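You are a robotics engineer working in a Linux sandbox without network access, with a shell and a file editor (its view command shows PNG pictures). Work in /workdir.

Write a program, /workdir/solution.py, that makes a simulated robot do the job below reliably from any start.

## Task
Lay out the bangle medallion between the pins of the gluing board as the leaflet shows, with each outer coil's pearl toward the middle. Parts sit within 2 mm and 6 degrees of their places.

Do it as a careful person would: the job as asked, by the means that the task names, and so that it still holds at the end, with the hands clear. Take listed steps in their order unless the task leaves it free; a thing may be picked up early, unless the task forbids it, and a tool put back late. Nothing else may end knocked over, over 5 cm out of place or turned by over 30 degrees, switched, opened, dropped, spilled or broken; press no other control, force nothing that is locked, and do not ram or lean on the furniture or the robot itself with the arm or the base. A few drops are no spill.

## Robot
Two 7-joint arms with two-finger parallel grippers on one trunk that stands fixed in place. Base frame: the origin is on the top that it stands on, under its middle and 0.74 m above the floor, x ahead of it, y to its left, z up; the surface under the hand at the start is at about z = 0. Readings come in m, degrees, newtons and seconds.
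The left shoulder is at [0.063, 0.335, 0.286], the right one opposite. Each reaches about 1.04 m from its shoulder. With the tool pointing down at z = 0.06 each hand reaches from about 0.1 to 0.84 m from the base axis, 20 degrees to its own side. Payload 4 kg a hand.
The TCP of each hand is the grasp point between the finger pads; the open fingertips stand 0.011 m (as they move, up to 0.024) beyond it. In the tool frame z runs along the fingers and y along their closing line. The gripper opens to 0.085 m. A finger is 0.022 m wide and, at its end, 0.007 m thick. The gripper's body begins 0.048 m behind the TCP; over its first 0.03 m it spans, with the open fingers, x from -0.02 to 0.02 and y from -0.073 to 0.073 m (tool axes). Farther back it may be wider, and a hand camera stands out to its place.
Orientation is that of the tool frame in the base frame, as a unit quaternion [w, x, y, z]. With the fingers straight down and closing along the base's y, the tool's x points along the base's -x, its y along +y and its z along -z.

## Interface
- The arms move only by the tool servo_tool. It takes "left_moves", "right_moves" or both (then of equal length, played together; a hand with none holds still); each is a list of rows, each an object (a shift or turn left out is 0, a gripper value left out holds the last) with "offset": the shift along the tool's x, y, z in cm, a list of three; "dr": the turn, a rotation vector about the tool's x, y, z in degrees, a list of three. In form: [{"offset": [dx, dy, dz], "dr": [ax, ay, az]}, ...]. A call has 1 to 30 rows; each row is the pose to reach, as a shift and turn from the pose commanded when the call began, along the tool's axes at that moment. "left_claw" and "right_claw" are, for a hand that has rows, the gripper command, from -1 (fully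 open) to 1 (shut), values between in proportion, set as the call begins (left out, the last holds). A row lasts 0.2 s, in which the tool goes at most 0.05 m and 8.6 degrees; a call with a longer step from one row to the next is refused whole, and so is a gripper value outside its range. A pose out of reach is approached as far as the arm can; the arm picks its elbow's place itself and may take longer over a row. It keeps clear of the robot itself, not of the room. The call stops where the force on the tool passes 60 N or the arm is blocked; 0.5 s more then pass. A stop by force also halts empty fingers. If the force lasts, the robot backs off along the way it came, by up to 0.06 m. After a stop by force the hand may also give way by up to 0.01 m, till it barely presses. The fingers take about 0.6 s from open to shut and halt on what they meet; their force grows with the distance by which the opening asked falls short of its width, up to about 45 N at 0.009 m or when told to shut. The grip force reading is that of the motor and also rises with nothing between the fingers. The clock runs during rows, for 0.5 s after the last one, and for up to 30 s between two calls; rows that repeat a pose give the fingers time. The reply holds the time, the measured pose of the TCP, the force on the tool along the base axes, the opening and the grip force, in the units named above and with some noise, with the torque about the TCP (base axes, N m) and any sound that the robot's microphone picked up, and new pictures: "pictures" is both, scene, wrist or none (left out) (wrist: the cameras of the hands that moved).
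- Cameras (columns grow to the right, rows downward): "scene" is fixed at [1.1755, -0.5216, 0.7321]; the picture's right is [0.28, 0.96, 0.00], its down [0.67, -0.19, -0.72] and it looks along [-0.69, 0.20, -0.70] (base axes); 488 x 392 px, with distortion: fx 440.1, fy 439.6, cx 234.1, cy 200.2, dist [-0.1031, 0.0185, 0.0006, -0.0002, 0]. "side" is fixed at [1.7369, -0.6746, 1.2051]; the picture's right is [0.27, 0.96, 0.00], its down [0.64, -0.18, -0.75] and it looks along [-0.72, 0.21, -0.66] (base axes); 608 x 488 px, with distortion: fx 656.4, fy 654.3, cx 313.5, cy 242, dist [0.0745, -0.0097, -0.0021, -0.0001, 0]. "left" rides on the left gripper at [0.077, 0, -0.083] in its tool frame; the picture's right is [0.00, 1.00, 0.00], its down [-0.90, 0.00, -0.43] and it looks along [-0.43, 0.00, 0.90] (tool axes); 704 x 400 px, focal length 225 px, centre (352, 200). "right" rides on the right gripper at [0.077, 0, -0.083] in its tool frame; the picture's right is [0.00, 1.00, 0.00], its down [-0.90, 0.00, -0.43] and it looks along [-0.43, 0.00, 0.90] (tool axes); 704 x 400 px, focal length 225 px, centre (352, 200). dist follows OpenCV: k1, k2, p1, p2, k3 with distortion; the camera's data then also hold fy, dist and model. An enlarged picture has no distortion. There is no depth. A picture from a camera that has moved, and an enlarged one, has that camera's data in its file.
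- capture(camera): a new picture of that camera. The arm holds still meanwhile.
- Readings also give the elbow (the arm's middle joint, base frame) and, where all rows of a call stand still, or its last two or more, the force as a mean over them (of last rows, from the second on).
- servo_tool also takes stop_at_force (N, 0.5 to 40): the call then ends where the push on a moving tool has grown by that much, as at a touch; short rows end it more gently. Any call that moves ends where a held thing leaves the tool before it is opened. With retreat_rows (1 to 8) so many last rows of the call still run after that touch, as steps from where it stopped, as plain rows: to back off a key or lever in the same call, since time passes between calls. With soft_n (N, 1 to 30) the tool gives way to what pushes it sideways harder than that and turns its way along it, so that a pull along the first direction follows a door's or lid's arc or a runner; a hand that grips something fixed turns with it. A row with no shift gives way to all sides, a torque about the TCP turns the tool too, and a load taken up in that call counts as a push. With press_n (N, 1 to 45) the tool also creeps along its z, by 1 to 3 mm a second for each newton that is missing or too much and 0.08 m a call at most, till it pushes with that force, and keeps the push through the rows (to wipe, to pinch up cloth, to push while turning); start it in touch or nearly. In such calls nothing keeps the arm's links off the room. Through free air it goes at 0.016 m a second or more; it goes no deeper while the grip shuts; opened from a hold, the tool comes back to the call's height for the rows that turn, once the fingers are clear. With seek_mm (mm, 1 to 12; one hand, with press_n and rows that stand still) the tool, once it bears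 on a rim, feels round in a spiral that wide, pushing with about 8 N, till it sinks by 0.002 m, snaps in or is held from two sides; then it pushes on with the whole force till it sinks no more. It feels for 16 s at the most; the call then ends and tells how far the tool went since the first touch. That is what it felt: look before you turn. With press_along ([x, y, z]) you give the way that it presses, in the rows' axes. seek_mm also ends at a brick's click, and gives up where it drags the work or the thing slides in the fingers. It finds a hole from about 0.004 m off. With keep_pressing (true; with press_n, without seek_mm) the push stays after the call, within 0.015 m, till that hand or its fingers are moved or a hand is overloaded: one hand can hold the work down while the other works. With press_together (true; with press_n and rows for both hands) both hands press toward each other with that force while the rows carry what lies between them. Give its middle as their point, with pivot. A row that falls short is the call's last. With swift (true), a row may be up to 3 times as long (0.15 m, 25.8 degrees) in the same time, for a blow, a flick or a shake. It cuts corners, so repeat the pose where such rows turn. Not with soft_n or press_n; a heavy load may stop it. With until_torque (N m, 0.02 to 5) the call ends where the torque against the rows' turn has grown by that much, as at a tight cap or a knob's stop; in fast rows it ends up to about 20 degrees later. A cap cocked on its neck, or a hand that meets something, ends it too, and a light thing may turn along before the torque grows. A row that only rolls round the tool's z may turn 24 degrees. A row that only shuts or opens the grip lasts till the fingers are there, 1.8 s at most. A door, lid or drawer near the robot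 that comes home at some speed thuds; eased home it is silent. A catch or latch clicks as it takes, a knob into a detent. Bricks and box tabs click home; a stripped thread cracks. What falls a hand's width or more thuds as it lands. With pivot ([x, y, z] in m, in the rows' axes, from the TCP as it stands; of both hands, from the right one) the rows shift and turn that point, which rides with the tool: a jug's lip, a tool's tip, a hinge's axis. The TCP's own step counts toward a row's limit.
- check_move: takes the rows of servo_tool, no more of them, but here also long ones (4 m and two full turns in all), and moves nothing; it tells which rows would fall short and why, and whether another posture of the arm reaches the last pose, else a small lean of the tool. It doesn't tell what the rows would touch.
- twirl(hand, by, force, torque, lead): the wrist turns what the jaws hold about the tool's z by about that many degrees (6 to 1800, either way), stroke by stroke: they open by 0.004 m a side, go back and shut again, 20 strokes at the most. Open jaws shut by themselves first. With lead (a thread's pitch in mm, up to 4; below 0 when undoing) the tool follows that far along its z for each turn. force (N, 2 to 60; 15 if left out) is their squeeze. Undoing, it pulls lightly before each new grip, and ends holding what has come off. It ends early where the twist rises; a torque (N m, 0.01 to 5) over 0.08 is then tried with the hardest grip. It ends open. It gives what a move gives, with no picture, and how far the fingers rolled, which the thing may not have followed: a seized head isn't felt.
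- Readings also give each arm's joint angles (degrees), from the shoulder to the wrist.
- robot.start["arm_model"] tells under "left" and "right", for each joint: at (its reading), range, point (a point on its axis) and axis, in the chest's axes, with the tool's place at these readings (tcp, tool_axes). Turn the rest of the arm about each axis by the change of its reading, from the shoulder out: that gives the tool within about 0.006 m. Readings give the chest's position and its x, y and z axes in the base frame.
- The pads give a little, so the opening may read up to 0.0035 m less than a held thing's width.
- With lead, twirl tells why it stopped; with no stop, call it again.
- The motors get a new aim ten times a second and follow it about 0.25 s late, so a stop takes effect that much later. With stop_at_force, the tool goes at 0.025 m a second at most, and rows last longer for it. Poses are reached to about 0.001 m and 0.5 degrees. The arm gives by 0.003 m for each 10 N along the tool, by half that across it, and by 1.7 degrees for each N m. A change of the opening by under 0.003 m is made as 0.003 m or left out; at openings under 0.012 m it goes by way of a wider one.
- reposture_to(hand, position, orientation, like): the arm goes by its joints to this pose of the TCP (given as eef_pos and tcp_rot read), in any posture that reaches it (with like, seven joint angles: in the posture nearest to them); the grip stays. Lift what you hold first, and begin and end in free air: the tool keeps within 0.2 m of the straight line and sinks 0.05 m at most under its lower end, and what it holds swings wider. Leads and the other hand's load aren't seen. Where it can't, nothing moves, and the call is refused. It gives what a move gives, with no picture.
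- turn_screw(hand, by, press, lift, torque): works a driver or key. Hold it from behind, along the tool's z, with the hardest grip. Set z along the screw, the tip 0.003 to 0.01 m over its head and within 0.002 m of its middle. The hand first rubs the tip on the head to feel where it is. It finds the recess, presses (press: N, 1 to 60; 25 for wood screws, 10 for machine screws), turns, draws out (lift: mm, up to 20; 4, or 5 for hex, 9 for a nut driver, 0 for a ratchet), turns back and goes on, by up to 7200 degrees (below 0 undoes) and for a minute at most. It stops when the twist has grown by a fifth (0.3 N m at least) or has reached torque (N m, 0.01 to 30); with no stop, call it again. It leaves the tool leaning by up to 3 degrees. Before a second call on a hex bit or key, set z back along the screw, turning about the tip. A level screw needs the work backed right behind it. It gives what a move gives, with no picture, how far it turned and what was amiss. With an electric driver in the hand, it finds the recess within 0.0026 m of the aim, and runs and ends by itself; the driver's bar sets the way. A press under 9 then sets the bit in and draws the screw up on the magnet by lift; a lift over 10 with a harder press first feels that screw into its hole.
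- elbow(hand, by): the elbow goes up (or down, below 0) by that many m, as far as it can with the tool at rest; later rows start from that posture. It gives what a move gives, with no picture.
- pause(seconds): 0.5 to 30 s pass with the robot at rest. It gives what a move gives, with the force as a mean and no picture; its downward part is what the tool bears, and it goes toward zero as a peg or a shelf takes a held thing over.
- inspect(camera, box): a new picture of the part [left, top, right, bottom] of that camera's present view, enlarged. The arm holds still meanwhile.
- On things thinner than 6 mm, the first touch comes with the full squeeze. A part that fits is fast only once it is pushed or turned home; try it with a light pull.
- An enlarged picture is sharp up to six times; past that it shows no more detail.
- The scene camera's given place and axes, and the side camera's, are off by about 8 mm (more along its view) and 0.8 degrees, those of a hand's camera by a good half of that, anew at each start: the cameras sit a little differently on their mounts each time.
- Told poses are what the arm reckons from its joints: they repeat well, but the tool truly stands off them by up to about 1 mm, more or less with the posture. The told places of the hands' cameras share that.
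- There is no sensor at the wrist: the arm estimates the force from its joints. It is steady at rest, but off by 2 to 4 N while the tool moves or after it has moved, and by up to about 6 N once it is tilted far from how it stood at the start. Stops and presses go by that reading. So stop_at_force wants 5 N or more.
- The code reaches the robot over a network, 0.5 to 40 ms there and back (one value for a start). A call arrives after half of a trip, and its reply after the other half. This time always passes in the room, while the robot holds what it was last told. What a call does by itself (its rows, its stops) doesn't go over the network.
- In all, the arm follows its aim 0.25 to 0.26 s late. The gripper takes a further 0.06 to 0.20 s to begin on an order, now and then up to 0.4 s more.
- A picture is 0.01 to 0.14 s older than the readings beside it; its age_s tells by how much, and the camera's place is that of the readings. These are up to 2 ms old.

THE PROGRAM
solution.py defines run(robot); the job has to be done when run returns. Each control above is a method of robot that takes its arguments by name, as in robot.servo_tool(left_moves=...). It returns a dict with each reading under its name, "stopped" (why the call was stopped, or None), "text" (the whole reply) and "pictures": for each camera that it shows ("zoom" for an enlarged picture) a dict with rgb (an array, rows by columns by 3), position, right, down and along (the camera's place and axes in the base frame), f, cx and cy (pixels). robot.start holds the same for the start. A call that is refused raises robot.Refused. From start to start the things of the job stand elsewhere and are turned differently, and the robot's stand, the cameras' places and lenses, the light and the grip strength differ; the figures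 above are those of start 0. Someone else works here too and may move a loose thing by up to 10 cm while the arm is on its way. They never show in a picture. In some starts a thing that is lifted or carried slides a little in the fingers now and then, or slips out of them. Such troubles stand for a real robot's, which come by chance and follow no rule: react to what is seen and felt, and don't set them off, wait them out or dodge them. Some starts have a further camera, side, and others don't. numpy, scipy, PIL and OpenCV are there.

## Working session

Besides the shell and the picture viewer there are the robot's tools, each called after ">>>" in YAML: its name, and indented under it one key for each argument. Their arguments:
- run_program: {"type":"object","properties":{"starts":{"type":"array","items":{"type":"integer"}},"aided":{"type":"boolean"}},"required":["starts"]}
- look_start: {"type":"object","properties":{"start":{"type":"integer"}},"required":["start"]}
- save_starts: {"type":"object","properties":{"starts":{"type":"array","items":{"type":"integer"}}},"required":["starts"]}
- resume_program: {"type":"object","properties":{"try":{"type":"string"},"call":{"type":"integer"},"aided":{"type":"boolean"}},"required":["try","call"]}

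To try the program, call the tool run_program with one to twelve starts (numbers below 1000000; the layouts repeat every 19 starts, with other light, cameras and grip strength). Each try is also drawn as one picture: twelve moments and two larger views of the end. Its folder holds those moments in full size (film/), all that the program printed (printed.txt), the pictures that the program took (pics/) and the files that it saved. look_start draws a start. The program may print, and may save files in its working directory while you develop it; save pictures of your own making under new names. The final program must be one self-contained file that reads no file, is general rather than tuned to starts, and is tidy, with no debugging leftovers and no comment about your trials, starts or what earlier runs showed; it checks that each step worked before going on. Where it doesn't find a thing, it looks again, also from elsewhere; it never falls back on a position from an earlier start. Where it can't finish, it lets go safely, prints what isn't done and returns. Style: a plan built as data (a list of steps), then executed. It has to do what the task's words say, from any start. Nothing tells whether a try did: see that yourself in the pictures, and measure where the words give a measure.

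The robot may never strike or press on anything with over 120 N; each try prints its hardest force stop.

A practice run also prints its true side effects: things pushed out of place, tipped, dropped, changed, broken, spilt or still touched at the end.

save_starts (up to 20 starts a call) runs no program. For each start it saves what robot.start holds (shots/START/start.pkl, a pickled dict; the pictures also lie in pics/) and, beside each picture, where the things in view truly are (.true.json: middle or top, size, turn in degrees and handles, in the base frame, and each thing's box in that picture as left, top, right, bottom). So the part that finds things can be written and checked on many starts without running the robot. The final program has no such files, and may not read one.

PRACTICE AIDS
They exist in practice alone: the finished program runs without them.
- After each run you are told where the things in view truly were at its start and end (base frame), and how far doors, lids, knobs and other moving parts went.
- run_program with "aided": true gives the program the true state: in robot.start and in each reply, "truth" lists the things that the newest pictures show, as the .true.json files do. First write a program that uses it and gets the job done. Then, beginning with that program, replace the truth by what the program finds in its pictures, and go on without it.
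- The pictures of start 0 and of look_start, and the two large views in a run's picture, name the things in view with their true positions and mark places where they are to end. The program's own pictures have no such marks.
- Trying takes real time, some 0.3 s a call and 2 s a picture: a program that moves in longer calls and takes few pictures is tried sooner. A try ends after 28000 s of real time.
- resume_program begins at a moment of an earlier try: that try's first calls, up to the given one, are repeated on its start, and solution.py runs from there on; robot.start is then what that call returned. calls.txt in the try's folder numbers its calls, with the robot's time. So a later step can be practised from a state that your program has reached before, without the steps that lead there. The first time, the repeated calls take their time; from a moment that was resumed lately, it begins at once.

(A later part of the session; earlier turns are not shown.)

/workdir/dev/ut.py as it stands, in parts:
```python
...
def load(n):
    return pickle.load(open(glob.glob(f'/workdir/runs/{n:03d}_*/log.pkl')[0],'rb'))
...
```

>>> run_program:
  starts: [60,61,62,63,64,65,66,67,68,69,70,71]

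```text
start 60: the program ran to its end; ended at 536 s after 518 calls; force stops 0; side effects: none; picture: runs/031_start60/film.png
truly, at the start (base frame, m): pink centre piece middle [0.46, -0.265, 0.006], turned 142.0 degrees; pearl coil middle [0.683, -0.399, 0.005], turned -58.0 degrees; pearl coil middle [0.717, -0.478, 0.005], turned -163.0 degrees; pearl coil middle [0.608, -0.501, 0.005], turned -153.0 degrees; pearl coil middle [0.652, -0.467, 0.005], turned -60.0 degrees; pearl coil middle [0.571, -0.574, 0.005], turned 91.0 degrees; pearl coil middle [0.683, -0.597, 0.005], turned -111.0 degrees; pearl coil middle [0.528, -0.621, 0.005], turned 153.0 degrees; pearl coil middle [0.658, -0.653, 0.005], turned 32.0 degrees; thin bangle middle [0.384, -0.176, 0.018], turned 135.0 degrees; thin bangle middle [0.315, -0.245, 0.018], turned 135.0 degrees; thin bangle middle [0.246, -0.315, 0.018], turned 135.0 degrees; loose pearl middle [0.414, -0.347, 0.017], turned 132.0 degrees; hanging ring middle [0.341, -0.418, 0.004], turned 139.0 degrees; tight pompom middle [0.581, -0.293, 0.017], turned -172.0 degrees; medallion leaflet middle [0.291, -0.598, 0.133], turned 133.0 degrees
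truly, at the end (base frame, m): pink centre piece middle [0.496, -0.45, 0.024], turned 119.0 degrees; pearl coil middle [0.546, -0.45, 0.023], turned -1.0 degrees; pearl coil middle [0.532, -0.416, 0.023], turned 43.0 degrees; pearl coil middle [0.497, -0.5, 0.023], turned -89.0 degrees; pearl coil middle [0.531, -0.486, 0.023], turned -47.0 degrees; pearl coil middle [0.461, -0.485, 0.023], turned -136.0 degrees; pearl coil middle [0.462, -0.416, 0.024], turned 139.0 degrees; pearl coil middle [0.497, -0.402, 0.023], turned 91.0 degrees; pearl coil middle [0.448, -0.451, 0.023], turned -179.0 degrees; thin bangle middle [0.496, -0.45, 0.027], turned 97.0 degrees; thin bangle middle [0.496, -0.45, 0.021], turned 98.0 degrees; thin bangle middle [0.496, -0.45, 0.024], turned 120.0 degrees; loose pearl middle [0.496, -0.451, 0.024], turned 117.0 degrees; hanging ring middle [0.434, -0.514, 0.022], turned 131.0 degrees; tight pompom middle [0.557, -0.39, 0.035], turned 173.0 degrees; gluing board middle [0.497, -0.451, 0.016], turned 135.0 degrees
bangle 3: it doesn't lie on its seat yet.
The medallion is laid out.

start 61: the program ran to its end; ended at 745 s after 721 calls; force stops 0; side effects: none; picture: runs/031_start61/film.png
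truly, at the start (base frame, m): pink centre piece middle [0.493, -0.253, 0.006], turned -163.0 degrees; pearl coil middle [0.659, -0.469, 0.005], turned -72.0 degrees; pearl coil middle [0.737, -0.492, 0.005], turned 161.0 degrees; pearl coil middle [0.629, -0.515, 0.005], turned -152.0 degrees; pearl coil middle [0.694, -0.565, 0.005], turned -23.0 degrees; pearl coil middle [0.548, -0.567, 0.005], turned 67.0 degrees; pearl coil middle [0.607, -0.606, 0.005], turned -108.0 degrees; pearl coil middle [0.492, -0.629, 0.005], turned 36.0 degrees; pearl coil middle [0.642, -0.668, 0.005], turned 57.0 degrees; thin bangle middle [0.389, -0.163, 0.018], turned 135.0 degrees; thin bangle middle [0.32, -0.232, 0.018], turned 135.0 degrees; thin bangle middle [0.251, -0.302, 0.018], turned 135.0 degrees; loose pearl middle [0.403, -0.307, 0.017], turned 128.0 degrees; hanging ring middle [0.346, -0.383, 0.004], turned -23.0 degrees; tight pompom middle [0.251, -0.431, 0.017], turned 74.0 degrees; gluing board middle [0.496, -0.451, 0.016], turned 135.0 degrees
truly, at the end (base frame, m): pink centre piece middle [0.497, -0.452, 0.024], turned 168.0 degrees; pearl coil middle [0.546, -0.452, 0.023], turned 2.0 degrees; pearl coil middle [0.463, -0.418, 0.023], turned 134.0 degrees; pearl coil middle [0.531, -0.486, 0.023], turned -44.0 degrees; pearl coil middle [0.496, -0.403, 0.023], turned 90.0 degrees; pearl coil middle [0.461, -0.486, 0.023], turned -135.0 degrees; pearl coil middle [0.531, -0.417, 0.023], turned 45.0 degrees; pearl coil middle [0.496, -0.501, 0.023], turned -88.0 degrees; pearl coil middle [0.448, -0.452, 0.023], turned 180.0 degrees; thin bangle middle [0.497, -0.451, 0.028], turned 81.0 degrees; thin bangle middle [0.497, -0.453, 0.021], turned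 98.0 degrees; thin bangle middle [0.497, -0.452, 0.024], turned 121.0 degrees; loose pearl middle [0.496, -0.448, 0.024], turned 115.0 degrees; hanging ring middle [0.434, -0.515, 0.022], turned -38.0 degrees; tight pompom middle [0.558, -0.392, 0.035], turned 88.0 degrees; gluing board middle [0.496, -0.452, 0.016], turned 135.0 degrees
centre piece: it is no longer where it was.
coil 1: it doesn't lie on its seat yet.
pearl: the fingers can't get at it.
pearl: the fingers can't get at it.
pearl: the fingers can't get at it.
pearl: the fingers can't get at it.
pearl: the fingers can't get at it.
pearl: the fingers can't get at it.
Not done, or not seen to be: pearl.

start 62: the program ran to its end; ended at 573 s after 528 calls; force stops 0; side effects: none; picture: runs/031_start62/film.png
truly, at the start (base frame, m): pink centre piece middle [0.302, 0.409, 0.006], turned -66.0 degrees; pearl coil middle [0.509, 0.624, 0.005], turned 48.0 degrees; pearl coil middle [0.589, 0.66, 0.005], turned -70.0 degrees; pearl coil middle [0.537, 0.574, 0.005], turned -34.0 degrees; pearl coil middle [0.622, 0.613, 0.005], turned 44.0 degrees; pearl coil middle [0.605, 0.519, 0.005], turned 162.0 degrees; pearl coil middle [0.744, 0.447, 0.005], turned -34.0 degrees; pearl coil middle [0.663, 0.323, 0.005], turned -156.0 degrees; pearl coil middle [0.709, 0.505, 0.005], turned 130.0 degrees; thin bangle middle [0.287, 0.283, 0.018], turned -132.0 degrees; thin bangle middle [0.359, 0.217, 0.018], turned -132.0 degrees; thin bangle middle [0.431, 0.151, 0.018], turned -132.0 degrees; loose pearl middle [0.432, 0.317, 0.017], turned -129.0 degrees; hanging ring middle [0.439, 0.595, 0.004], turned -53.0 degrees; tight pompom middle [0.537, 0.211, 0.017], turned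 -80.0 degrees; gluing board middle [0.522, 0.426, 0.016], turned -135.0 degrees
truly, at the end (base frame, m): pink centre piece middle [0.522, 0.425, 0.024], turned -73.0 degrees; pearl coil middle [0.522, 0.475, 0.023], turned 90.0 degrees; pearl coil middle [0.522, 0.377, 0.023], turned -91.0 degrees; pearl coil middle [0.558, 0.46, 0.023], turned 45.0 degrees; pearl coil middle [0.487, 0.46, 0.023], turned 135.0 degrees; pearl coil middle [0.571, 0.425, 0.023], turned 1.0 degrees; pearl coil middle [0.487, 0.39, 0.023], turned -135.0 degrees; pearl coil middle [0.557, 0.391, 0.023], turned -47.0 degrees; pearl coil middle [0.473, 0.426, 0.023], turned 180.0 degrees; thin bangle middle [0.522, 0.426, 0.024], turned -110.0 degrees; thin bangle middle [0.522, 0.425, 0.021], turned -99.0 degrees; thin bangle middle [0.522, 0.425, 0.027], turned -95.0 degrees; loose pearl middle [0.522, 0.426, 0.024], turned -114.0 degrees; hanging ring middle [0.585, 0.363, 0.022], turned -59.0 degrees; tight pompom middle [0.461, 0.486, 0.035], turned -47.0 degrees; gluing board middle [0.522, 0.426, 0.016], turned -135.0 degrees
coil 7: it doesn't lie on its seat yet.
bangle 1: it can't be set down as it is held.
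bangle 2: it doesn't lie on its seat yet.
The medallion is laid out.

start 63: the program ran to its end; ended at 492 s after 469 calls; force stops 0; side effects: none; picture: runs/031_start63/film.png
truly, at the start (base frame, m): pink centre piece middle [0.438, -0.384, 0.006], turned 126.0 degrees; pearl coil middle [0.708, -0.509, 0.005], turned -61.0 degrees; pearl coil middle [0.798, -0.505, 0.005], turned -178.0 degrees; pearl coil middle [0.66, -0.56, 0.005], turned -130.0 degrees; pearl coil middle [0.723, -0.575, 0.005], turned -53.0 degrees; pearl coil middle [0.607, -0.605, 0.005], turned 103.0 degrees; pearl coil middle [0.652, -0.655, 0.005], turned -117.0 degrees; pearl coil middle [0.449, -0.65, 0.005], turned 157.0 degrees; pearl coil middle [0.667, -0.713, 0.005], turned 32.0 degrees; thin bangle middle [0.404, -0.232, 0.018], turned 141.0 degrees; thin bangle middle [0.342, -0.308, 0.018], turned 141.0 degrees; thin bangle middle [0.28, -0.384, 0.018], turned 141.0 degrees; loose pearl middle [0.64, -0.359, 0.017], turned 114.0 degrees; hanging ring middle [0.309, -0.479, 0.004], turned -16.0 degrees; tight pompom middle [0.517, -0.689, 0.017], turned 109.0 degrees; medallion leaflet middle [0.247, -0.657, 0.133], turned 139.0 degrees
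truly, at the end (base frame, m): pink centre piece middle [0.533, -0.486, 0.024], turned 121.0 degrees; pearl coil middle [0.581, -0.487, 0.023], turned 1.0 degrees; pearl coil middle [0.497, -0.451, 0.023], turned 136.0 degrees; pearl coil middle [0.567, -0.521, 0.023], turned -45.0 degrees; pearl coil middle [0.567, -0.452, 0.024], turned 43.0 degrees; pearl coil middle [0.532, -0.536, 0.023], turned -90.0 degrees; pearl coil middle [0.532, -0.438, 0.024], turned 89.0 degrees; pearl coil middle [0.497, -0.521, 0.023], turned -137.0 degrees; pearl coil middle [0.483, -0.486, 0.023], turned -179.0 degrees; thin bangle middle [0.532, -0.486, 0.027], turned 102.0 degrees; thin bangle middle [0.531, -0.486, 0.021], turned 119.0 degrees; thin bangle middle [0.533, -0.486, 0.024], turned 126.0 degrees; loose pearl middle [0.532, -0.488, 0.024], turned 99.0 degrees; hanging ring middle [0.469, -0.55, 0.022], turned -16.0 degrees; tight pompom middle [0.592, -0.426, 0.035], turned 130.0 degrees; gluing board middle [0.532, -0.486, 0.016], turned 135.0 degrees
The medallion is laid out.

start 64: the program ran to its end; ended at 528 s after 492 calls; force stops 0; side effects: none; picture: runs/031_start64/film.png
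truly, at the start (base frame, m): pink centre piece middle [0.459, -0.291, 0.006], turned 149.0 degrees; pearl coil middle [0.667, -0.444, 0.005], turned -54.0 degrees; pearl coil middle [0.718, -0.42, 0.005], turned -177.0 degrees; pearl coil middle [0.635, -0.511, 0.005], turned -137.0 degrees; pearl coil middle [0.728, -0.494, 0.005], turned -45.0 degrees; pearl coil middle [0.568, -0.549, 0.005], turned 61.0 degrees; pearl coil middle [0.687, -0.597, 0.005], turned -105.0 degrees; pearl coil middle [0.496, -0.652, 0.005], turned 157.0 degrees; pearl coil middle [0.525, -0.601, 0.005], turned 18.0 degrees; thin bangle middle [0.393, -0.192, 0.018], turned 130.0 degrees; thin bangle middle [0.318, -0.255, 0.018], turned 130.0 degrees; thin bangle middle [0.243, -0.317, 0.018], turned 130.0 degrees; loose pearl middle [0.366, -0.381, 0.017], turned 134.0 degrees; hanging ring middle [0.629, -0.321, 0.004], turned -93.0 degrees; tight pompom middle [0.294, -0.406, 0.017], turned -44.0 degrees; gluing board middle [0.497, -0.451, 0.016], turned 135.0 degrees
truly, at the end (base frame, m): pink centre piece middle [0.496, -0.451, 0.024], turned 126.0 degrees; pearl coil middle [0.546, -0.451, 0.023], turned 2.0 degrees; pearl coil middle [0.532, -0.417, 0.023], turned 44.0 degrees; pearl coil middle [0.531, -0.486, 0.023], turned -44.0 degrees; pearl coil middle [0.497, -0.402, 0.023], turned 93.0 degrees; pearl coil middle [0.462, -0.486, 0.023], turned -136.0 degrees; pearl coil middle [0.448, -0.451, 0.023], turned 180.0 degrees; pearl coil middle [0.462, -0.416, 0.023], turned 134.0 degrees; pearl coil middle [0.496, -0.5, 0.023], turned -88.0 degrees; thin bangle middle [0.497, -0.45, 0.024], turned 93.0 degrees; thin bangle middle [0.497, -0.45, 0.021], turned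 93.0 degrees; thin bangle middle [0.497, -0.45, 0.027], turned 116.0 degrees; loose pearl middle [0.498, -0.451, 0.024], turned 126.0 degrees; hanging ring middle [0.434, -0.514, 0.022], turned -123.0 degrees; tight pompom middle [0.557, -0.39, 0.035], turned -29.0 degrees; gluing board middle [0.497, -0.451, 0.016], turned 135.0 degrees
coil 4: it doesn't lie on its seat yet.
bangle 3: it doesn't lie on its seat yet.
The medallion is laid out.

start 65: the program ran to its end; ended at 644 s after 627 calls; force stops 0; side effects: none; picture: runs/031_start65/film.png
truly, at the start (base frame, m): pink centre piece middle [0.268, 0.479, 0.006], turned -44.0 degrees; pearl coil middle [0.509, 0.628, 0.005], turned 32.0 degrees; pearl coil middle [0.631, 0.688, 0.005], turned -110.0 degrees; pearl coil middle [0.544, 0.562, 0.005], turned -41.0 degrees; pearl coil middle [0.58, 0.602, 0.005], turned 79.0 degrees; pearl coil middle [0.591, 0.526, 0.005], turned 164.0 degrees; pearl coil middle [0.674, 0.616, 0.005], turned 13.0 degrees; pearl coil middle [0.692, 0.46, 0.005], turned -135.0 degrees; pearl coil middle [0.662, 0.532, 0.005], turned 133.0 degrees; thin bangle middle [0.257, 0.343, 0.018], turned -137.0 degrees; thin bangle middle [0.324, 0.271, 0.018], turned -137.0 degrees; thin bangle middle [0.391, 0.2, 0.018], turned -137.0 degrees; loose pearl middle [0.415, 0.348, 0.017], turned -127.0 degrees; hanging ring middle [0.377, 0.608, 0.004], turned 164.0 degrees; tight pompom middle [0.46, 0.278, 0.017], turned 56.0 degrees; bangle rest middle [0.324, 0.271, 0.008], turned -137.0 degrees
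truly, at the end (base frame, m): pink centre piece middle [0.486, 0.461, 0.024], turned -58.0 degrees; pearl coil middle [0.487, 0.51, 0.023], turned 90.0 degrees; pearl coil middle [0.486, 0.411, 0.023], turned -90.0 degrees; pearl coil middle [0.536, 0.461, 0.023], turned 0.0 degrees; pearl coil middle [0.522, 0.496, 0.023], turned 46.0 degrees; pearl coil middle [0.521, 0.426, 0.023], turned -46.0 degrees; pearl coil middle [0.452, 0.426, 0.023], turned -133.0 degrees; pearl coil middle [0.438, 0.461, 0.024], turned -178.0 degrees; pearl coil middle [0.452, 0.495, 0.024], turned 135.0 degrees; thin bangle middle [0.487, 0.461, 0.024], turned -106.0 degrees; thin bangle middle [0.487, 0.461, 0.021], turned -106.0 degrees; thin bangle middle [0.487, 0.46, 0.027], turned -99.0 degrees; loose pearl middle [0.487, 0.461, 0.024], turned -112.0 degrees; hanging ring middle [0.55, 0.398, 0.022], turned 134.0 degrees; tight pompom middle [0.426, 0.522, 0.035], turned 94.0 degrees; gluing board middle [0.487, 0.461, 0.016], turned -135.0 degrees
coil 4: it doesn't lie on its seat yet.
bangle 1: it doesn't lie on its seat yet.
bangle 3: it doesn't lie on its seat yet.
The medallion is laid out.

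start 66: the program ran to its end; ended at 607 s after 585 calls; force stops 0; side effects: none; picture: runs/031_start66/film.png
truly, at the start (base frame, m): pink centre piece middle [0.471, -0.238, 0.006], turned 37.0 degrees; pearl coil middle [0.711, -0.434, 0.005], turned -64.0 degrees; pearl coil middle [0.686, -0.504, 0.005], turned 141.0 degrees; pearl coil middle [0.619, -0.512, 0.005], turned -134.0 degrees; pearl coil middle [0.652, -0.556, 0.005], turned -34.0 degrees; pearl coil middle [0.565, -0.556, 0.005], turned 80.0 degrees; pearl coil middle [0.623, -0.604, 0.005], turned -86.0 degrees; pearl coil middle [0.488, -0.629, 0.005], turned 146.0 degrees; pearl coil middle [0.589, -0.697, 0.005], turned 4.0 degrees; thin bangle middle [0.39, -0.175, 0.018], turned 136.0 degrees; thin bangle middle [0.322, -0.246, 0.018], turned 136.0 degrees; thin bangle middle [0.254, -0.316, 0.018], turned 136.0 degrees; loose pearl middle [0.39, -0.29, 0.017], turned 123.0 degrees; hanging ring middle [0.179, -0.383, 0.004], turned -115.0 degrees; tight pompom middle [0.363, -0.393, 0.017], turned 126.0 degrees; gluing board middle [0.496, -0.451, 0.016], turned 135.0 degrees
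truly, at the end (base frame, m): pink centre piece middle [0.496, -0.451, 0.024], turned 7.0 degrees; pearl coil middle [0.531, -0.416, 0.023], turned 43.0 degrees; pearl coil middle [0.546, -0.451, 0.023], turned 1.0 degrees; pearl coil middle [0.496, -0.5, 0.023], turned -90.0 degrees; pearl coil middle [0.531, -0.486, 0.023], turned -44.0 degrees; pearl coil middle [0.461, -0.485, 0.023], turned -136.0 degrees; pearl coil middle [0.462, -0.416, 0.023], turned 134.0 degrees; pearl coil middle [0.496, -0.402, 0.023], turned 89.0 degrees; pearl coil middle [0.447, -0.451, 0.023], turned -180.0 degrees; thin bangle middle [0.496, -0.451, 0.027], turned 99.0 degrees; thin bangle middle [0.497, -0.452, 0.021], turned 97.0 degrees; thin bangle middle [0.497, -0.452, 0.024], turned 119.0 degrees; loose pearl middle [0.496, -0.452, 0.024], turned 101.0 degrees; hanging ring middle [0.433, -0.513, 0.022], turned -115.0 degrees; tight pompom middle [0.556, -0.39, 0.035], turned 135.0 degrees; gluing board middle [0.496, -0.451, 0.016], turned 135.0 degrees
coil 3: it doesn't lie on its seat yet.
bangle 1: it doesn't lie on its seat yet.
hanging ring: the fingers can't get at it.
The medallion is laid out.

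start 67: the program ran to its end; ended at 589 s after 552 calls; force stops 0; side effects: none; picture: runs/031_start67/film.png
truly, at the start (base frame, m): pink centre piece middle [0.558, -0.23, 0.006], turned -35.0 degrees; pearl coil middle [0.692, -0.42, 0.005], turned -40.0 degrees; pearl coil middle [0.729, -0.579, 0.005], turned -172.0 degrees; pearl coil middle [0.659, -0.467, 0.005], turned -168.0 degrees; pearl coil middle [0.623, -0.519, 0.005], turned -18.0 degrees; pearl coil middle [0.556, -0.554, 0.005], turned 67.0 degrees; pearl coil middle [0.609, -0.603, 0.005], turned -81.0 degrees; pearl coil middle [0.527, -0.612, 0.005], turned 138.0 degrees; pearl coil middle [0.563, -0.664, 0.005], turned -21.0 degrees; thin bangle middle [0.418, -0.197, 0.018], turned 136.0 degrees; thin bangle middle [0.351, -0.268, 0.018], turned 136.0 degrees; thin bangle middle [0.283, -0.339, 0.018], turned 136.0 degrees; loose pearl middle [0.45, -0.282, 0.017], turned 114.0 degrees; hanging ring middle [0.233, -0.26, 0.004], turned 72.0 degrees; tight pompom middle [0.332, -0.439, 0.017], turned 85.0 degrees; gluing board middle [0.496, -0.451, 0.016], turned 135.0 degrees
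truly, at the end (base frame, m): pink centre piece middle [0.497, -0.451, 0.024], turned -57.0 degrees; pearl coil middle [0.532, -0.417, 0.023], turned 45.0 degrees; pearl coil middle [0.448, -0.451, 0.023], turned -179.0 degrees; pearl coil middle [0.546, -0.452, 0.023], turned 2.0 degrees; pearl coil middle [0.531, -0.486, 0.023], turned -43.0 degrees; pearl coil middle [0.462, -0.485, 0.023], turned -135.0 degrees; pearl coil middle [0.496, -0.403, 0.024], turned 91.0 degrees; pearl coil middle [0.495, -0.5, 0.023], turned -89.0 degrees; pearl coil middle [0.462, -0.417, 0.023], turned 135.0 degrees; thin bangle middle [0.497, -0.452, 0.027], turned 98.0 degrees; thin bangle middle [0.496, -0.451, 0.021], turned 106.0 degrees; thin bangle middle [0.497, -0.451, 0.024], turned 135.0 degrees; loose pearl middle [0.496, -0.452, 0.024], turned 91.0 degrees; hanging ring middle [0.433, -0.514, 0.022], turned 50.0 degrees; tight pompom middle [0.557, -0.39, 0.035], turned 101.0 degrees; gluing board middle [0.496, -0.451, 0.016], turned 135.0 degrees
bangle 1: it doesn't lie on its seat yet.
bangle 2: it doesn't lie on its seat yet.
The medallion is laid out.

start 68: the program ran to its end; ended at 559 s after 525 calls; force stops 0; side effects: none; picture: runs/031_start68/film.png
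truly, at the start (base frame, m): pink centre piece middle [0.527, -0.203, 0.006], turned 21.0 degrees; pearl coil middle [0.656, -0.368, 0.005], turned -49.0 degrees; pearl coil middle [0.729, -0.577, 0.005], turned 153.0 degrees; pearl coil middle [0.61, -0.5, 0.005], turned -151.0 degrees; pearl coil middle [0.667, -0.471, 0.005], turned -59.0 degrees; pearl coil middle [0.559, -0.562, 0.005], turned 82.0 degrees; pearl coil middle [0.635, -0.59, 0.005], turned -71.0 degrees; pearl coil middle [0.522, -0.622, 0.005], turned 154.0 degrees; pearl coil middle [0.56, -0.666, 0.005], turned 21.0 degrees; thin bangle middle [0.395, -0.19, 0.018], turned 138.0 degrees; thin bangle middle [0.33, -0.263, 0.018], turned 138.0 degrees; thin bangle middle [0.264, -0.336, 0.018], turned 138.0 degrees; loose pearl middle [0.405, -0.292, 0.017], turned 162.0 degrees; hanging ring middle [0.368, -0.37, 0.004], turned 143.0 degrees; tight pompom middle [0.326, -0.426, 0.017], turned -29.0 degrees; medallion leaflet middle [0.307, -0.685, 0.133], turned 149.0 degrees
truly, at the end (base frame, m): pink centre piece middle [0.496, -0.45, 0.024], turned -10.0 degrees; pearl coil middle [0.545, -0.451, 0.023], turned 0.0 degrees; pearl coil middle [0.448, -0.451, 0.023], turned 180.0 degrees; pearl coil middle [0.496, -0.5, 0.023], turned -90.0 degrees; pearl coil middle [0.531, -0.486, 0.023], turned -42.0 degrees; pearl coil middle [0.463, -0.486, 0.023], turned -138.0 degrees; pearl coil middle [0.531, -0.416, 0.023], turned 41.0 degrees; pearl coil middle [0.497, -0.402, 0.023], turned 90.0 degrees; pearl coil middle [0.461, -0.416, 0.023], turned 135.0 degrees; thin bangle middle [0.497, -0.45, 0.027], turned 101.0 degrees; thin bangle middle [0.496, -0.45, 0.021], turned 107.0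 degrees; thin bangle middle [0.497, -0.451, 0.024], turned 107.0 degrees; loose pearl middle [0.495, -0.451, 0.024], turned 139.0 degrees; hanging ring middle [0.434, -0.514, 0.022], turned 120.0 degrees; tight pompom middle [0.557, -0.39, 0.035], turned -15.0 degrees; gluing board middle [0.496, -0.451, 0.016], turned 135.0 degrees
bangle 1: it doesn't lie on its seat yet.
bangle 3: it doesn't lie on its seat yet.
The medallion is laid out.

start 69: the program ran to its end; ended at 572 s after 544 calls; force stops 0; side effects: none; picture: runs/031_start69/film.png
truly, at the start (base frame, m): pink centre piece middle [0.517, -0.244, 0.006], turned 138.0 degrees; pearl coil middle [0.686, -0.435, 0.005], turned -24.0 degrees; pearl coil middle [0.731, -0.476, 0.005], turned 153.0 degrees; pearl coil middle [0.605, -0.516, 0.005], turned -144.0 degrees; pearl coil middle [0.699, -0.522, 0.005], turned 1.0 degrees; pearl coil middle [0.559, -0.551, 0.005], turned 72.0 degrees; pearl coil middle [0.615, -0.61, 0.005], turned -106.0 degrees; pearl coil middle [0.45, -0.641, 0.005], turned 172.0 degrees; pearl coil middle [0.56, -0.703, 0.005], turned 141.0 degrees; thin bangle middle [0.395, -0.183, 0.018], turned 132.0 degrees; thin bangle middle [0.322, -0.249, 0.018], turned 132.0 degrees; thin bangle middle [0.25, -0.315, 0.018], turned 132.0 degrees; loose pearl middle [0.46, -0.31, 0.017], turned 111.0 degrees; hanging ring middle [0.384, -0.328, 0.004], turned 38.0 degrees; tight pompom middle [0.335, -0.531, 0.017], turned 115.0 degrees; medallion leaflet middle [0.319, -0.728, 0.133], turned 137.0 degrees
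truly, at the end (base frame, m): pink centre piece middle [0.496, -0.451, 0.024], turned 116.0 degrees; pearl coil middle [0.546, -0.451, 0.023], turned -1.0 degrees; pearl coil middle [0.462, -0.416, 0.023], turned 134.0 degrees; pearl coil middle [0.496, -0.5, 0.023], turned -88.0 degrees; pearl coil middle [0.531, -0.416, 0.023], turned 47.0 degrees; pearl coil middle [0.462, -0.486, 0.023], turned -135.0 degrees; pearl coil middle [0.531, -0.486, 0.023], turned -44.0 degrees; pearl coil middle [0.496, -0.403, 0.023], turned 89.0 degrees; pearl coil middle [0.447, -0.451, 0.023], turned 177.0 degrees; thin bangle middle [0.497, -0.452, 0.027], turned 94.0 degrees; thin bangle middle [0.496, -0.452, 0.021], turned 100.0 degrees; thin bangle middle [0.496, -0.451, 0.024], turned 102.0 degrees; loose pearl middle [0.496, -0.451, 0.024], turned 88.0 degrees; hanging ring middle [0.434, -0.514, 0.022], turned 8.0 degrees; tight pompom middle [0.556, -0.391, 0.035], turned 144.0 degrees; gluing board middle [0.496, -0.451, 0.016], turned 135.0 degrees
bangle 2: it doesn't lie on its seat yet.
bangle 3: it doesn't lie on its seat yet.
The medallion is laid out.

start 70: the program ran to its end; ended at 504 s after 473 calls; force stops 0; side effects: none; picture: runs/031_start70/film.png
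truly, at the start (base frame, m): pink centre piece middle [0.437, -0.265, 0.006], turned -53.0 degrees; pearl coil middle [0.701, -0.419, 0.005], turned -41.0 degrees; pearl coil middle [0.756, -0.53, 0.005], turned 163.0 degrees; pearl coil middle [0.67, -0.485, 0.005], turned -152.0 degrees; pearl coil middle [0.625, -0.516, 0.005], turned -37.0 degrees; pearl coil middle [0.562, -0.559, 0.005], turned 61.0 degrees; pearl coil middle [0.67, -0.582, 0.005], turned -88.0 degrees; pearl coil middle [0.614, -0.618, 0.005], turned 123.0 degrees; pearl coil middle [0.525, -0.664, 0.005], turned 21.0 degrees; thin bangle middle [0.375, -0.196, 0.018], turned 133.0 degrees; thin bangle middle [0.303, -0.263, 0.018], turned 133.0 degrees; thin bangle middle [0.232, -0.33, 0.018], turned 133.0 degrees; loose pearl middle [0.387, -0.344, 0.017], turned 141.0 degrees; hanging ring middle [0.611, -0.303, 0.004], turned 98.0 degrees; tight pompom middle [0.268, -0.422, 0.017], turned 110.0 degrees; medallion leaflet middle [0.22, -0.64, 0.133], turned 131.0 degrees
truly, at the end (base frame, m): pink centre piece middle [0.496, -0.451, 0.024], turned -75.0 degrees; pearl coil middle [0.545, -0.451, 0.023], turned 2.0 degrees; pearl coil middle [0.447, -0.452, 0.023], turned 180.0 degrees; pearl coil middle [0.53, -0.486, 0.023], turned -45.0 degrees; pearl coil middle [0.496, -0.5, 0.023], turned -89.0 degrees; pearl coil middle [0.462, -0.486, 0.023], turned -136.0 degrees; pearl coil middle [0.531, -0.416, 0.023], turned 46.0 degrees; pearl coil middle [0.497, -0.401, 0.023], turned 91.0 degrees; pearl coil middle [0.461, -0.416, 0.023], turned 134.0 degrees; thin bangle middle [0.497, -0.452, 0.024], turned 95.0 degrees; thin bangle middle [0.497, -0.451, 0.021], turned 102.0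 degrees; thin bangle middle [0.497, -0.452, 0.027], turned 117.0 degrees; loose pearl middle [0.496, -0.452, 0.024], turned 125.0 degrees; hanging ring middle [0.434, -0.515, 0.022], turned 60.0 degrees; tight pompom middle [0.557, -0.391, 0.035], turned 139.0 degrees; gluing board middle [0.496, -0.451, 0.016], turned 135.0 degrees
The medallion is laid out.

start 71: the program ran to its end; ended at 578 s after 560 calls; force stops 0; side effects: none; picture: runs/031_start71/film.png
truly, at the start (base frame, m): pink centre piece middle [0.478, -0.255, 0.006], turned -59.0 degrees; pearl coil middle [0.705, -0.439, 0.005], turned -35.0 degrees; pearl coil middle [0.685, -0.622, 0.005], turned -158.0 degrees; pearl coil middle [0.618, -0.527, 0.005], turned -145.0 degrees; pearl coil middle [0.705, -0.516, 0.005], turned -29.0 degrees; pearl coil middle [0.565, -0.551, 0.005], turned 79.0 degrees; pearl coil middle [0.637, -0.586, 0.005], turned -84.0 degrees; pearl coil middle [0.488, -0.649, 0.005], turned 121.0 degrees; pearl coil middle [0.418, -0.624, 0.005], turned 21.0 degrees; thin bangle middle [0.342, -0.233, 0.018], turned 139.0 degrees; thin bangle middle [0.277, -0.307, 0.018], turned 139.0 degrees; thin bangle middle [0.213, -0.38, 0.018], turned 139.0 degrees; loose pearl middle [0.445, -0.339, 0.017], turned 135.0 degrees; hanging ring middle [0.369, -0.362, 0.004], turned 43.0 degrees; tight pompom middle [0.325, -0.53, 0.017], turned 144.0 degrees; medallion leaflet middle [0.272, -0.701, 0.133], turned 134.0 degrees
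truly, at the end (base frame, m): pink centre piece middle [0.496, -0.452, 0.024], turned -82.0 degrees; pearl coil middle [0.545, -0.452, 0.023], turned -1.0 degrees; pearl coil middle [0.447, -0.451, 0.023], turned -179.0 degrees; pearl coil middle [0.496, -0.5, 0.023], turned -91.0 degrees; pearl coil middle [0.531, -0.417, 0.023], turned 44.0 degrees; pearl coil middle [0.462, -0.486, 0.023], turned -136.0 degrees; pearl coil middle [0.531, -0.486, 0.023], turned -46.0 degrees; pearl coil middle [0.462, -0.416, 0.023], turned 135.0 degrees; pearl coil middle [0.497, -0.402, 0.023], turned 89.0 degrees; thin bangle middle [0.496, -0.45, 0.024], turned 101.0 degrees; thin bangle middle [0.496, -0.452, 0.021], turned 107.0 degrees; thin bangle middle [0.496, -0.45, 0.027], turned 123.0 degrees; loose pearl middle [0.496, -0.451, 0.024], turned 119.0 degrees; hanging ring middle [0.434, -0.514, 0.022], turned 29.0 degrees; tight pompom middle [0.557, -0.39, 0.035], turned 173.0 degrees; gluing board middle [0.496, -0.451, 0.016], turned 135.0 degrees
bangle 1: it doesn't lie on its seat yet.
bangle 3: it doesn't lie on its seat yet.
The medallion is laid out.
```

```bash
cd /workdir/runs/031_start61; ls pics | tail -130 | grep png | tr '\n' ' '; echo; head -5 calls.txt; wc -l calls.txt; cat pics/$(ls pics | grep json | tail -1)
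```

```text
668_zoom.png 670_right.png 671_zoom.png 673_right.png 674_zoom.png 676_right.png 677_zoom.png 679_zoom.png 680_zoom.png 681_zoom.png 685_zoom.png 689_right.png 690_zoom.png 692_right.png 693_zoom.png 695_right.png 696_zoom.png 698_right.png 699_zoom.png 701_zoom.png 702_zoom.png 703_zoom.png 707_zoom.png 709_zoom.png 710_zoom.png 711_zoom.png 713_zoom.png 714_zoom.png 715_zoom.png 717_zoom.png 719_zoom.png 720_zoom.png 721_zoom.png 723_zoom.png 724_zoom.png 725_zoom.png 727_zoom.png 728_zoom.png 729_zoom.png 731_zoom.png 732_zoom.png 733_zoom.png 735_zoom.png 736_zoom.png 737_zoom.png 739_zoom.png 740_zoom.png 741_zoom.png 743_zoom.png 744_zoom.png 745_zoom.png 747_zoom.png 748_zoom.png 749_zoom.png 752_zoom.png 754_zoom.png 755_zoom.png 757_zoom.png 758_zoom.png 760_zoom.png 761_zoom.png 762_zoom.png 764_zoom.png 765_zoom.png 766_zoom.png 
1 5.2 s servo_tool
2 6.8 s servo_tool
3 9.3 s servo_tool
4 10.2 s servo_tool
5 10.2 s capture
721 calls.txt
{"position": [0.5595, -0.3863, 0.1818], "right": [0.9387, -0.3447, -0.0038], "down": [-0.3094, -0.8475, 0.4313], "along": [-0.1519, -0.4037, -0.9022], "f": 863.9, "cx": 315.5, "cy": 607.7, "age_s": 0.036}
```

```bash
cd /workdir/dev; cat > crop.py <<'E'
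# crop.py RUN x y z half first [last] : crops about a point from the pictures of a run
import sys,glob,json,cv2,numpy as np
run=sys.argv[1]; P=np.array(sys.argv[2:5],float)/1000; half=float(sys.argv[5])/1000; first=int(sys.argv[6]); last=int(sys.argv[7]) if len(sys.argv)>7 else 10**6
ims=[]
for f in sorted(glob.glob(f'/workdir/runs/{run}/pics/*.png'),key=lambda f:int(f.split('/')[-1].split('_')[0])):
    n=int(f.split('/')[-1].split('_')[0])
    if not first<=n<=last: continue
    j=json.load(open(f[:-4]+'.json')); im=cv2.imread(f)
    R=np.array([j['right'],j['down'],j['along']]); C=np.array(j['position'])
    t=np.linspace(-half,half,160); X,Y=np.meshgrid(t,-t); Q=(np.stack([X,Y,0*X],-1)+P-C)@R.T
    u=(Q[...,:2]/Q[...,2:]*j['f']+[j['cx'],j['cy']]).astype(np.float32)
    c=u[80,80]
    if not(0<c[0]<im.shape[1] and 0<c[1]<im.shape[0]) or j['f']<300: continue
    o=cv2.remap(im,u,None,cv2.INTER_CUBIC); cv2.putText(o,str(n),(2,12),0,0.45,(255,255,255),1); ims.append(o)
ims=ims[:48]
while len(ims)%8: ims.append(np.zeros_like(ims[0]))
cv2.imwrite('/workdir/dev/a.png',np.vstack([np.hstack(ims[i:i+8]) for i in range(0,len(ims),8)]))
E
python crop.py 031_start61 497 -452 26 22 500 700
```

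```text
(no output)
```

View /workdir/dev/a.png

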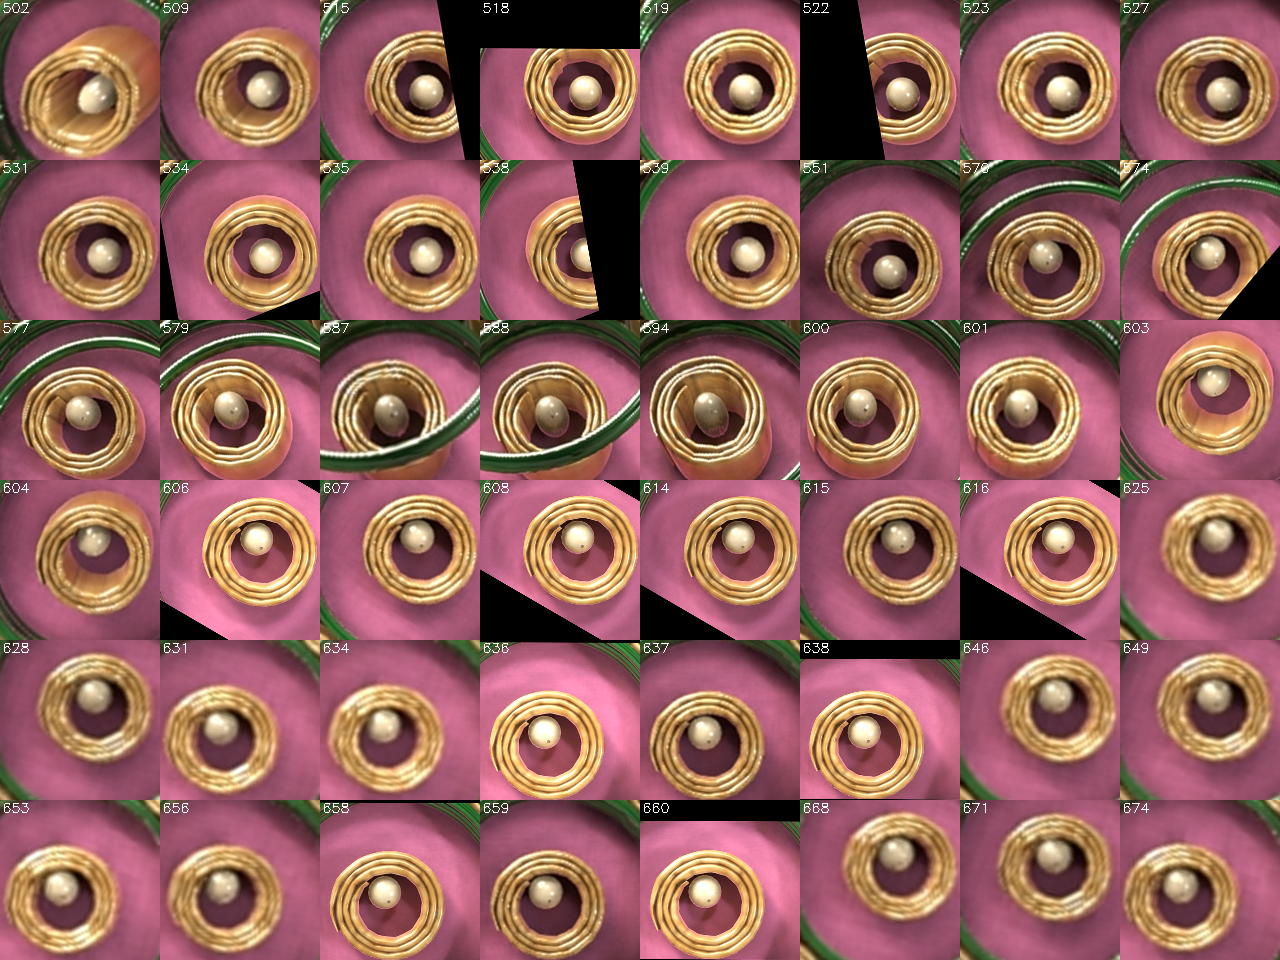

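```bash
cd /workdir/dev; cat > pics.py <<'E'
import sys,glob,cv2,numpy as np
run=sys.argv[1]; first,last=int(sys.argv[2]),int(sys.argv[3]); ims=[]
for f in sorted(glob.glob(f'/workdir/runs/{run}/pics/*.png'),key=lambda f:int(f.split('/')[-1].split('_')[0])):
    n=int(f.split('/')[-1].split('_')[0])
    if first<=n<=last:
        o=cv2.resize(cv2.imread(f),(352,200),interpolation=cv2.INTER_AREA); cv2.putText(o,str(n),(2,16),0,0.6,(255,255,255),2); ims.append(o)
ims=ims[:24]
while len(ims)%4: ims.append(np.zeros_like(ims[0]))
cv2.imwrite('/workdir/dev/a.png',np.vstack([np.hstack(ims[i:i+4]) for i in range(0,len(ims),4)]))
E
python pics.py 031_start61 537 608
```

```text
(no output)
```

View /workdir/dev/a.png

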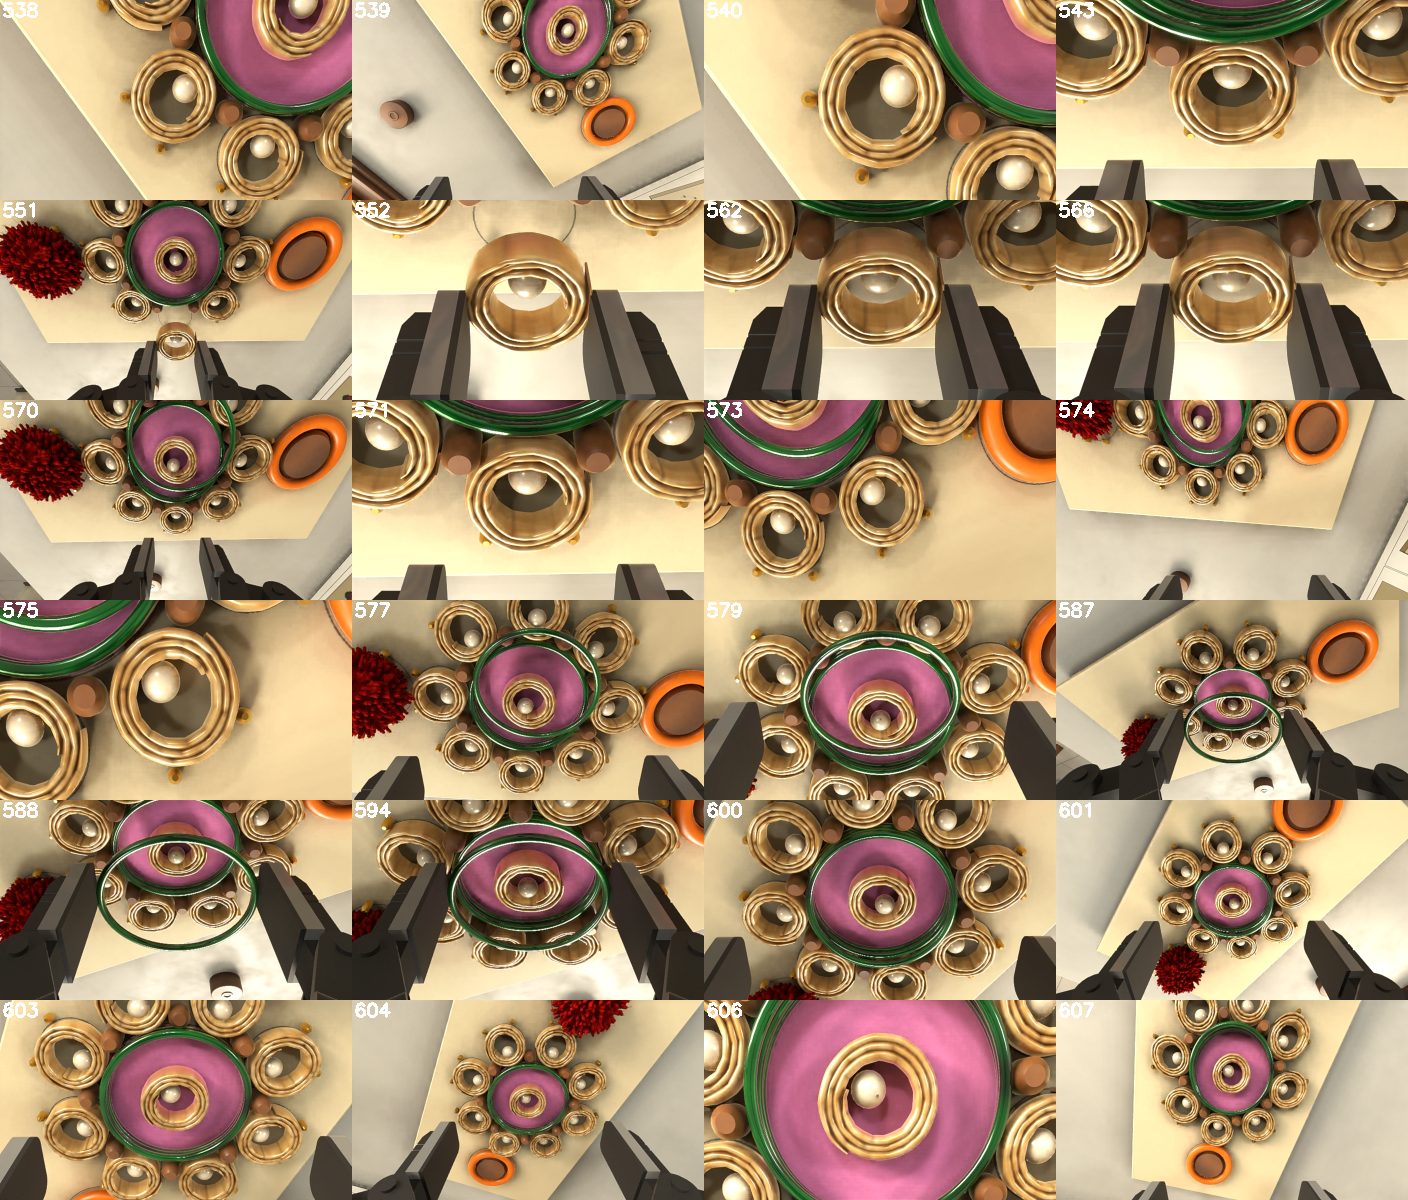

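```bash
cd /workdir; for d in runs/0[123]*; do [ -f $d/trace.txt ] && grep -h 'seated pearl' $d/trace.txt | tr -s ' ' | sed 's/ seated pearl//; s/ lean.*//' | tr '\n' ' ' | sed "s|^|$(basename $d) |; s|$|\n|"; done | cut -c1-150
```

```text
014_start1  True [-0.4 -0. 0. ]  True [-0. 0.3 0. ] 
014_start5  True [0.2 0.3 0. ]  True [0.1 0.3 0. ] 
015_start0  True [-0.6 0.3 0. ] 
015_start6  True [ 0.9 -0.1 0. ]  True [1.6 0.3 0. ] 
015_start8  True [-0.3 0.4 0. ]  True [-0.6 -0.1 0. ] 
015_start9  True [-0.1 -0.5 0. ] 
016_start14  True [0.4 0.4 0. ]  True [0.4 0.7 0. ] 
016_start18  True [ 0.2 -0.6 0. ]  True [ 0. -0.9 0. ]  True [ 0.2 -1. 0. ] 
016_start3  False [ -14.7 -131.8 -6.6] 
016_start9  True [-0.9 -0.4 0. ]  True [-0.1 0. 0. ]  True [-0.2 0. 0. ] 
018_start0  True [ 0.5 0.4 -0. ]  True [0.1 0.4 0. ]  True [0.7 0.4 0. ] 
018_start10  True [ 0.9 -0.2 0. ]  False [ 2. -0.3 0. ]  True [ 1.6 -0.6 0.1]  True [1.4 0. 0. ] 
018_start21  True [-0.8 0.7 0. ]  True [0.2 0.7 0. ]  True [0.1 0.8 0. ] 
018_start23  True [ 0.3 -0.1 -0. ]  True [-0.9 0.5 -0. ]  True [-0.5 0.5 -0. ] 
018_start26  True [-0.1 0.4 0. ]  True [-0.2 0.4 0. ] 
018_start3  False [ 0.6 -1.2 0. ]  False [ 0.9 -1.3 -0.1]  False [ 0.9 -1.3 -0.1]  True [ 0.2 -1.5 0. ]  True [ 0.7 -1.5 0. ]  False [ 1.4 -1.6 0. ]  
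018_start30  True [-0. 0.3 0. ]  True [1. 0.3 0. ]  True [0.9 0.3 0. ] 
018_start31  True [0.5 0.3 0. ]  True [ 0.3 0.3 -0. ] 
018_start32  True [-0.4 -0.2 0. ]  True [ 0.7 0.3 -0. ]  True [0.4 0.5 0. ] 
018_start34  True [0.1 0.5 0. ]  True [1.3 0.6 0. ] 
018_start35  True [-0.1 0.3 0. ]  True [ 0.1 -0.3 0. ]  True [-0.1 -0.2 -0. ] 
020_start11  True [-0. 0.4 0. ]  True [-0.2 -0.1 -0. ]  True [-0.4 0.1 -0. ] 
020_start12  True [-0.7 0.9 0. ]  True [0.6 1.1 0. ]  True [0.5 0.9 0. ] 
020_start13  True [0.5 0.4 0. ]  True [1.1 0.3 0. ]  True [1.5 0.2 0. ] 
020_start15  True [-0.1 -0.1 0. ]  True [1.1 0. 0. ]  True [0.9 0. 0. ] 
020_start16  True [ 0.2 -0. 0. ]  True [ 1.1 -0.8 0. ]  True [ 0.8 -0. 0. ] 
020_start2  True [-0.4 0.9 0. ]  True [0.3 0.4 0. ] 
020_start24  True [0.8 0.1 0. ]  True [ 0.7 -0. 0. ]  True [0.5 0.2 0. ] 
020_start27  True [ 0.7 0.5 -0. ]  True [0.3 0.4 0. ]  True [-0.2 0.6 0. ] 
020_start36  True [0.2 0.3 0. ]  True [ 1.4 -0.1 0. ]  True [1.4 0.4 0. ] 
020_start37  True [-0.7 0.2 0. ]  True [-0.8 0.3 0. ]  True [-1.2 0.4 0. ] 
020_start4  False [-0.1 1.4 0. ]  False [ 0.1 1.4 -0. ]  True [ 0.1 1.1 -0.1]  True [0.8 1.6 0. ]  True [0.8 1.5 0. ] 
020_start7  True [-0.1 0.5 0. ]  True [ 0.6 0.3 -0. ]  True [ 0.4 0.4 -0. ] 
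021_start0  True [-0.1 1.3 0. ]  True [-0.1 1. 0.2] 
021_start17  True [0. 1. 0.]  True [0.1 0.9 0.6] 
021_start20  True [-0. -0.3 0. ]  True [ 0.5 -0.3 0. ] 
021_start22  True [-0.4 -0.2 0. ]  True [-0. -0.4 0.1] 
021_start3  True [-0.6 -0. 0. ]  True [-0.7 0. 0.5] 
021_start5  True [0.2 0.2 0. ]  True [-0. -0.1 -0.1] 
021_start6  True [-0.6 -0.7 0. ]  True [-0.1 -0.7 0.1] 
021_start9  True [-0. -0.2 0. ]  True [ 1.1 -0.3 0.6] 
029_start0  True [ 0.6 0.5 -0.1]  True [0.6 0.9 0.6] 
029_start22  True [ 0.9 0.6 -0. ]  True [1.1 0.9 0.3] 
029_start41  True [ 0.4 0.4 -0. ]  True [0.3 0.8 0.1] 
029_start43  True [-0.1 0.1 0.2]  True [-0.3 0. -0.1] 
029_start46  True [-0.3 0.7 0. ]  True [-0.1 0.6 -0. ] 
029_start48  True [ 1.1 0.2 -0. ]  True [1.2 0.8 0.1] 
029_start56  True [0. 1.6 0.3]  True [ 0.3 1.1 -0.4] 
030_start39  True [-0.4 -0.8 -0.2]  True [-0.6 -0.8 0.3] 
030_start40  True [-0. 0.7 -0.1]  True [0.3 1. 0.3] 
030_start42  True [ 0. -0.6 0.2]  True [ 0. -0.9 -0.2] 
030_start44  True [ 0.6 -0.1 0.3]  True [ 1. 0.5 -0.1]  True [0.6 0.2 0.3] 
030_start45  True [0.2 0.6 0.2]  True [0.7 0.4 0.1] 
030_start47  True [0.4 0. 0.1]  True [0.6 0.3 0.8] 
030_start49  True [ 0.3 -0.2 0.2]  True [ 0.3 -0. 0.6] 
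030_start50  True [ 0. 0.4 -0.1]  True [0.2 0.7 0.1] 
030_start51  True [-0.9 -0.7 -0.2]  True [-0.8 -0.6 0.2] 
030_start52  True [0.1 0.1 0.1]  True [ 0.1 0.3 -0.3] 
030_start53  True [ 0.1 -0.6 -0. ]  True [ 0.4 -1. 0.2] 
030_start54  True [0.5 0.6 0.1]  True [0.4 0.9 0.7] 
```

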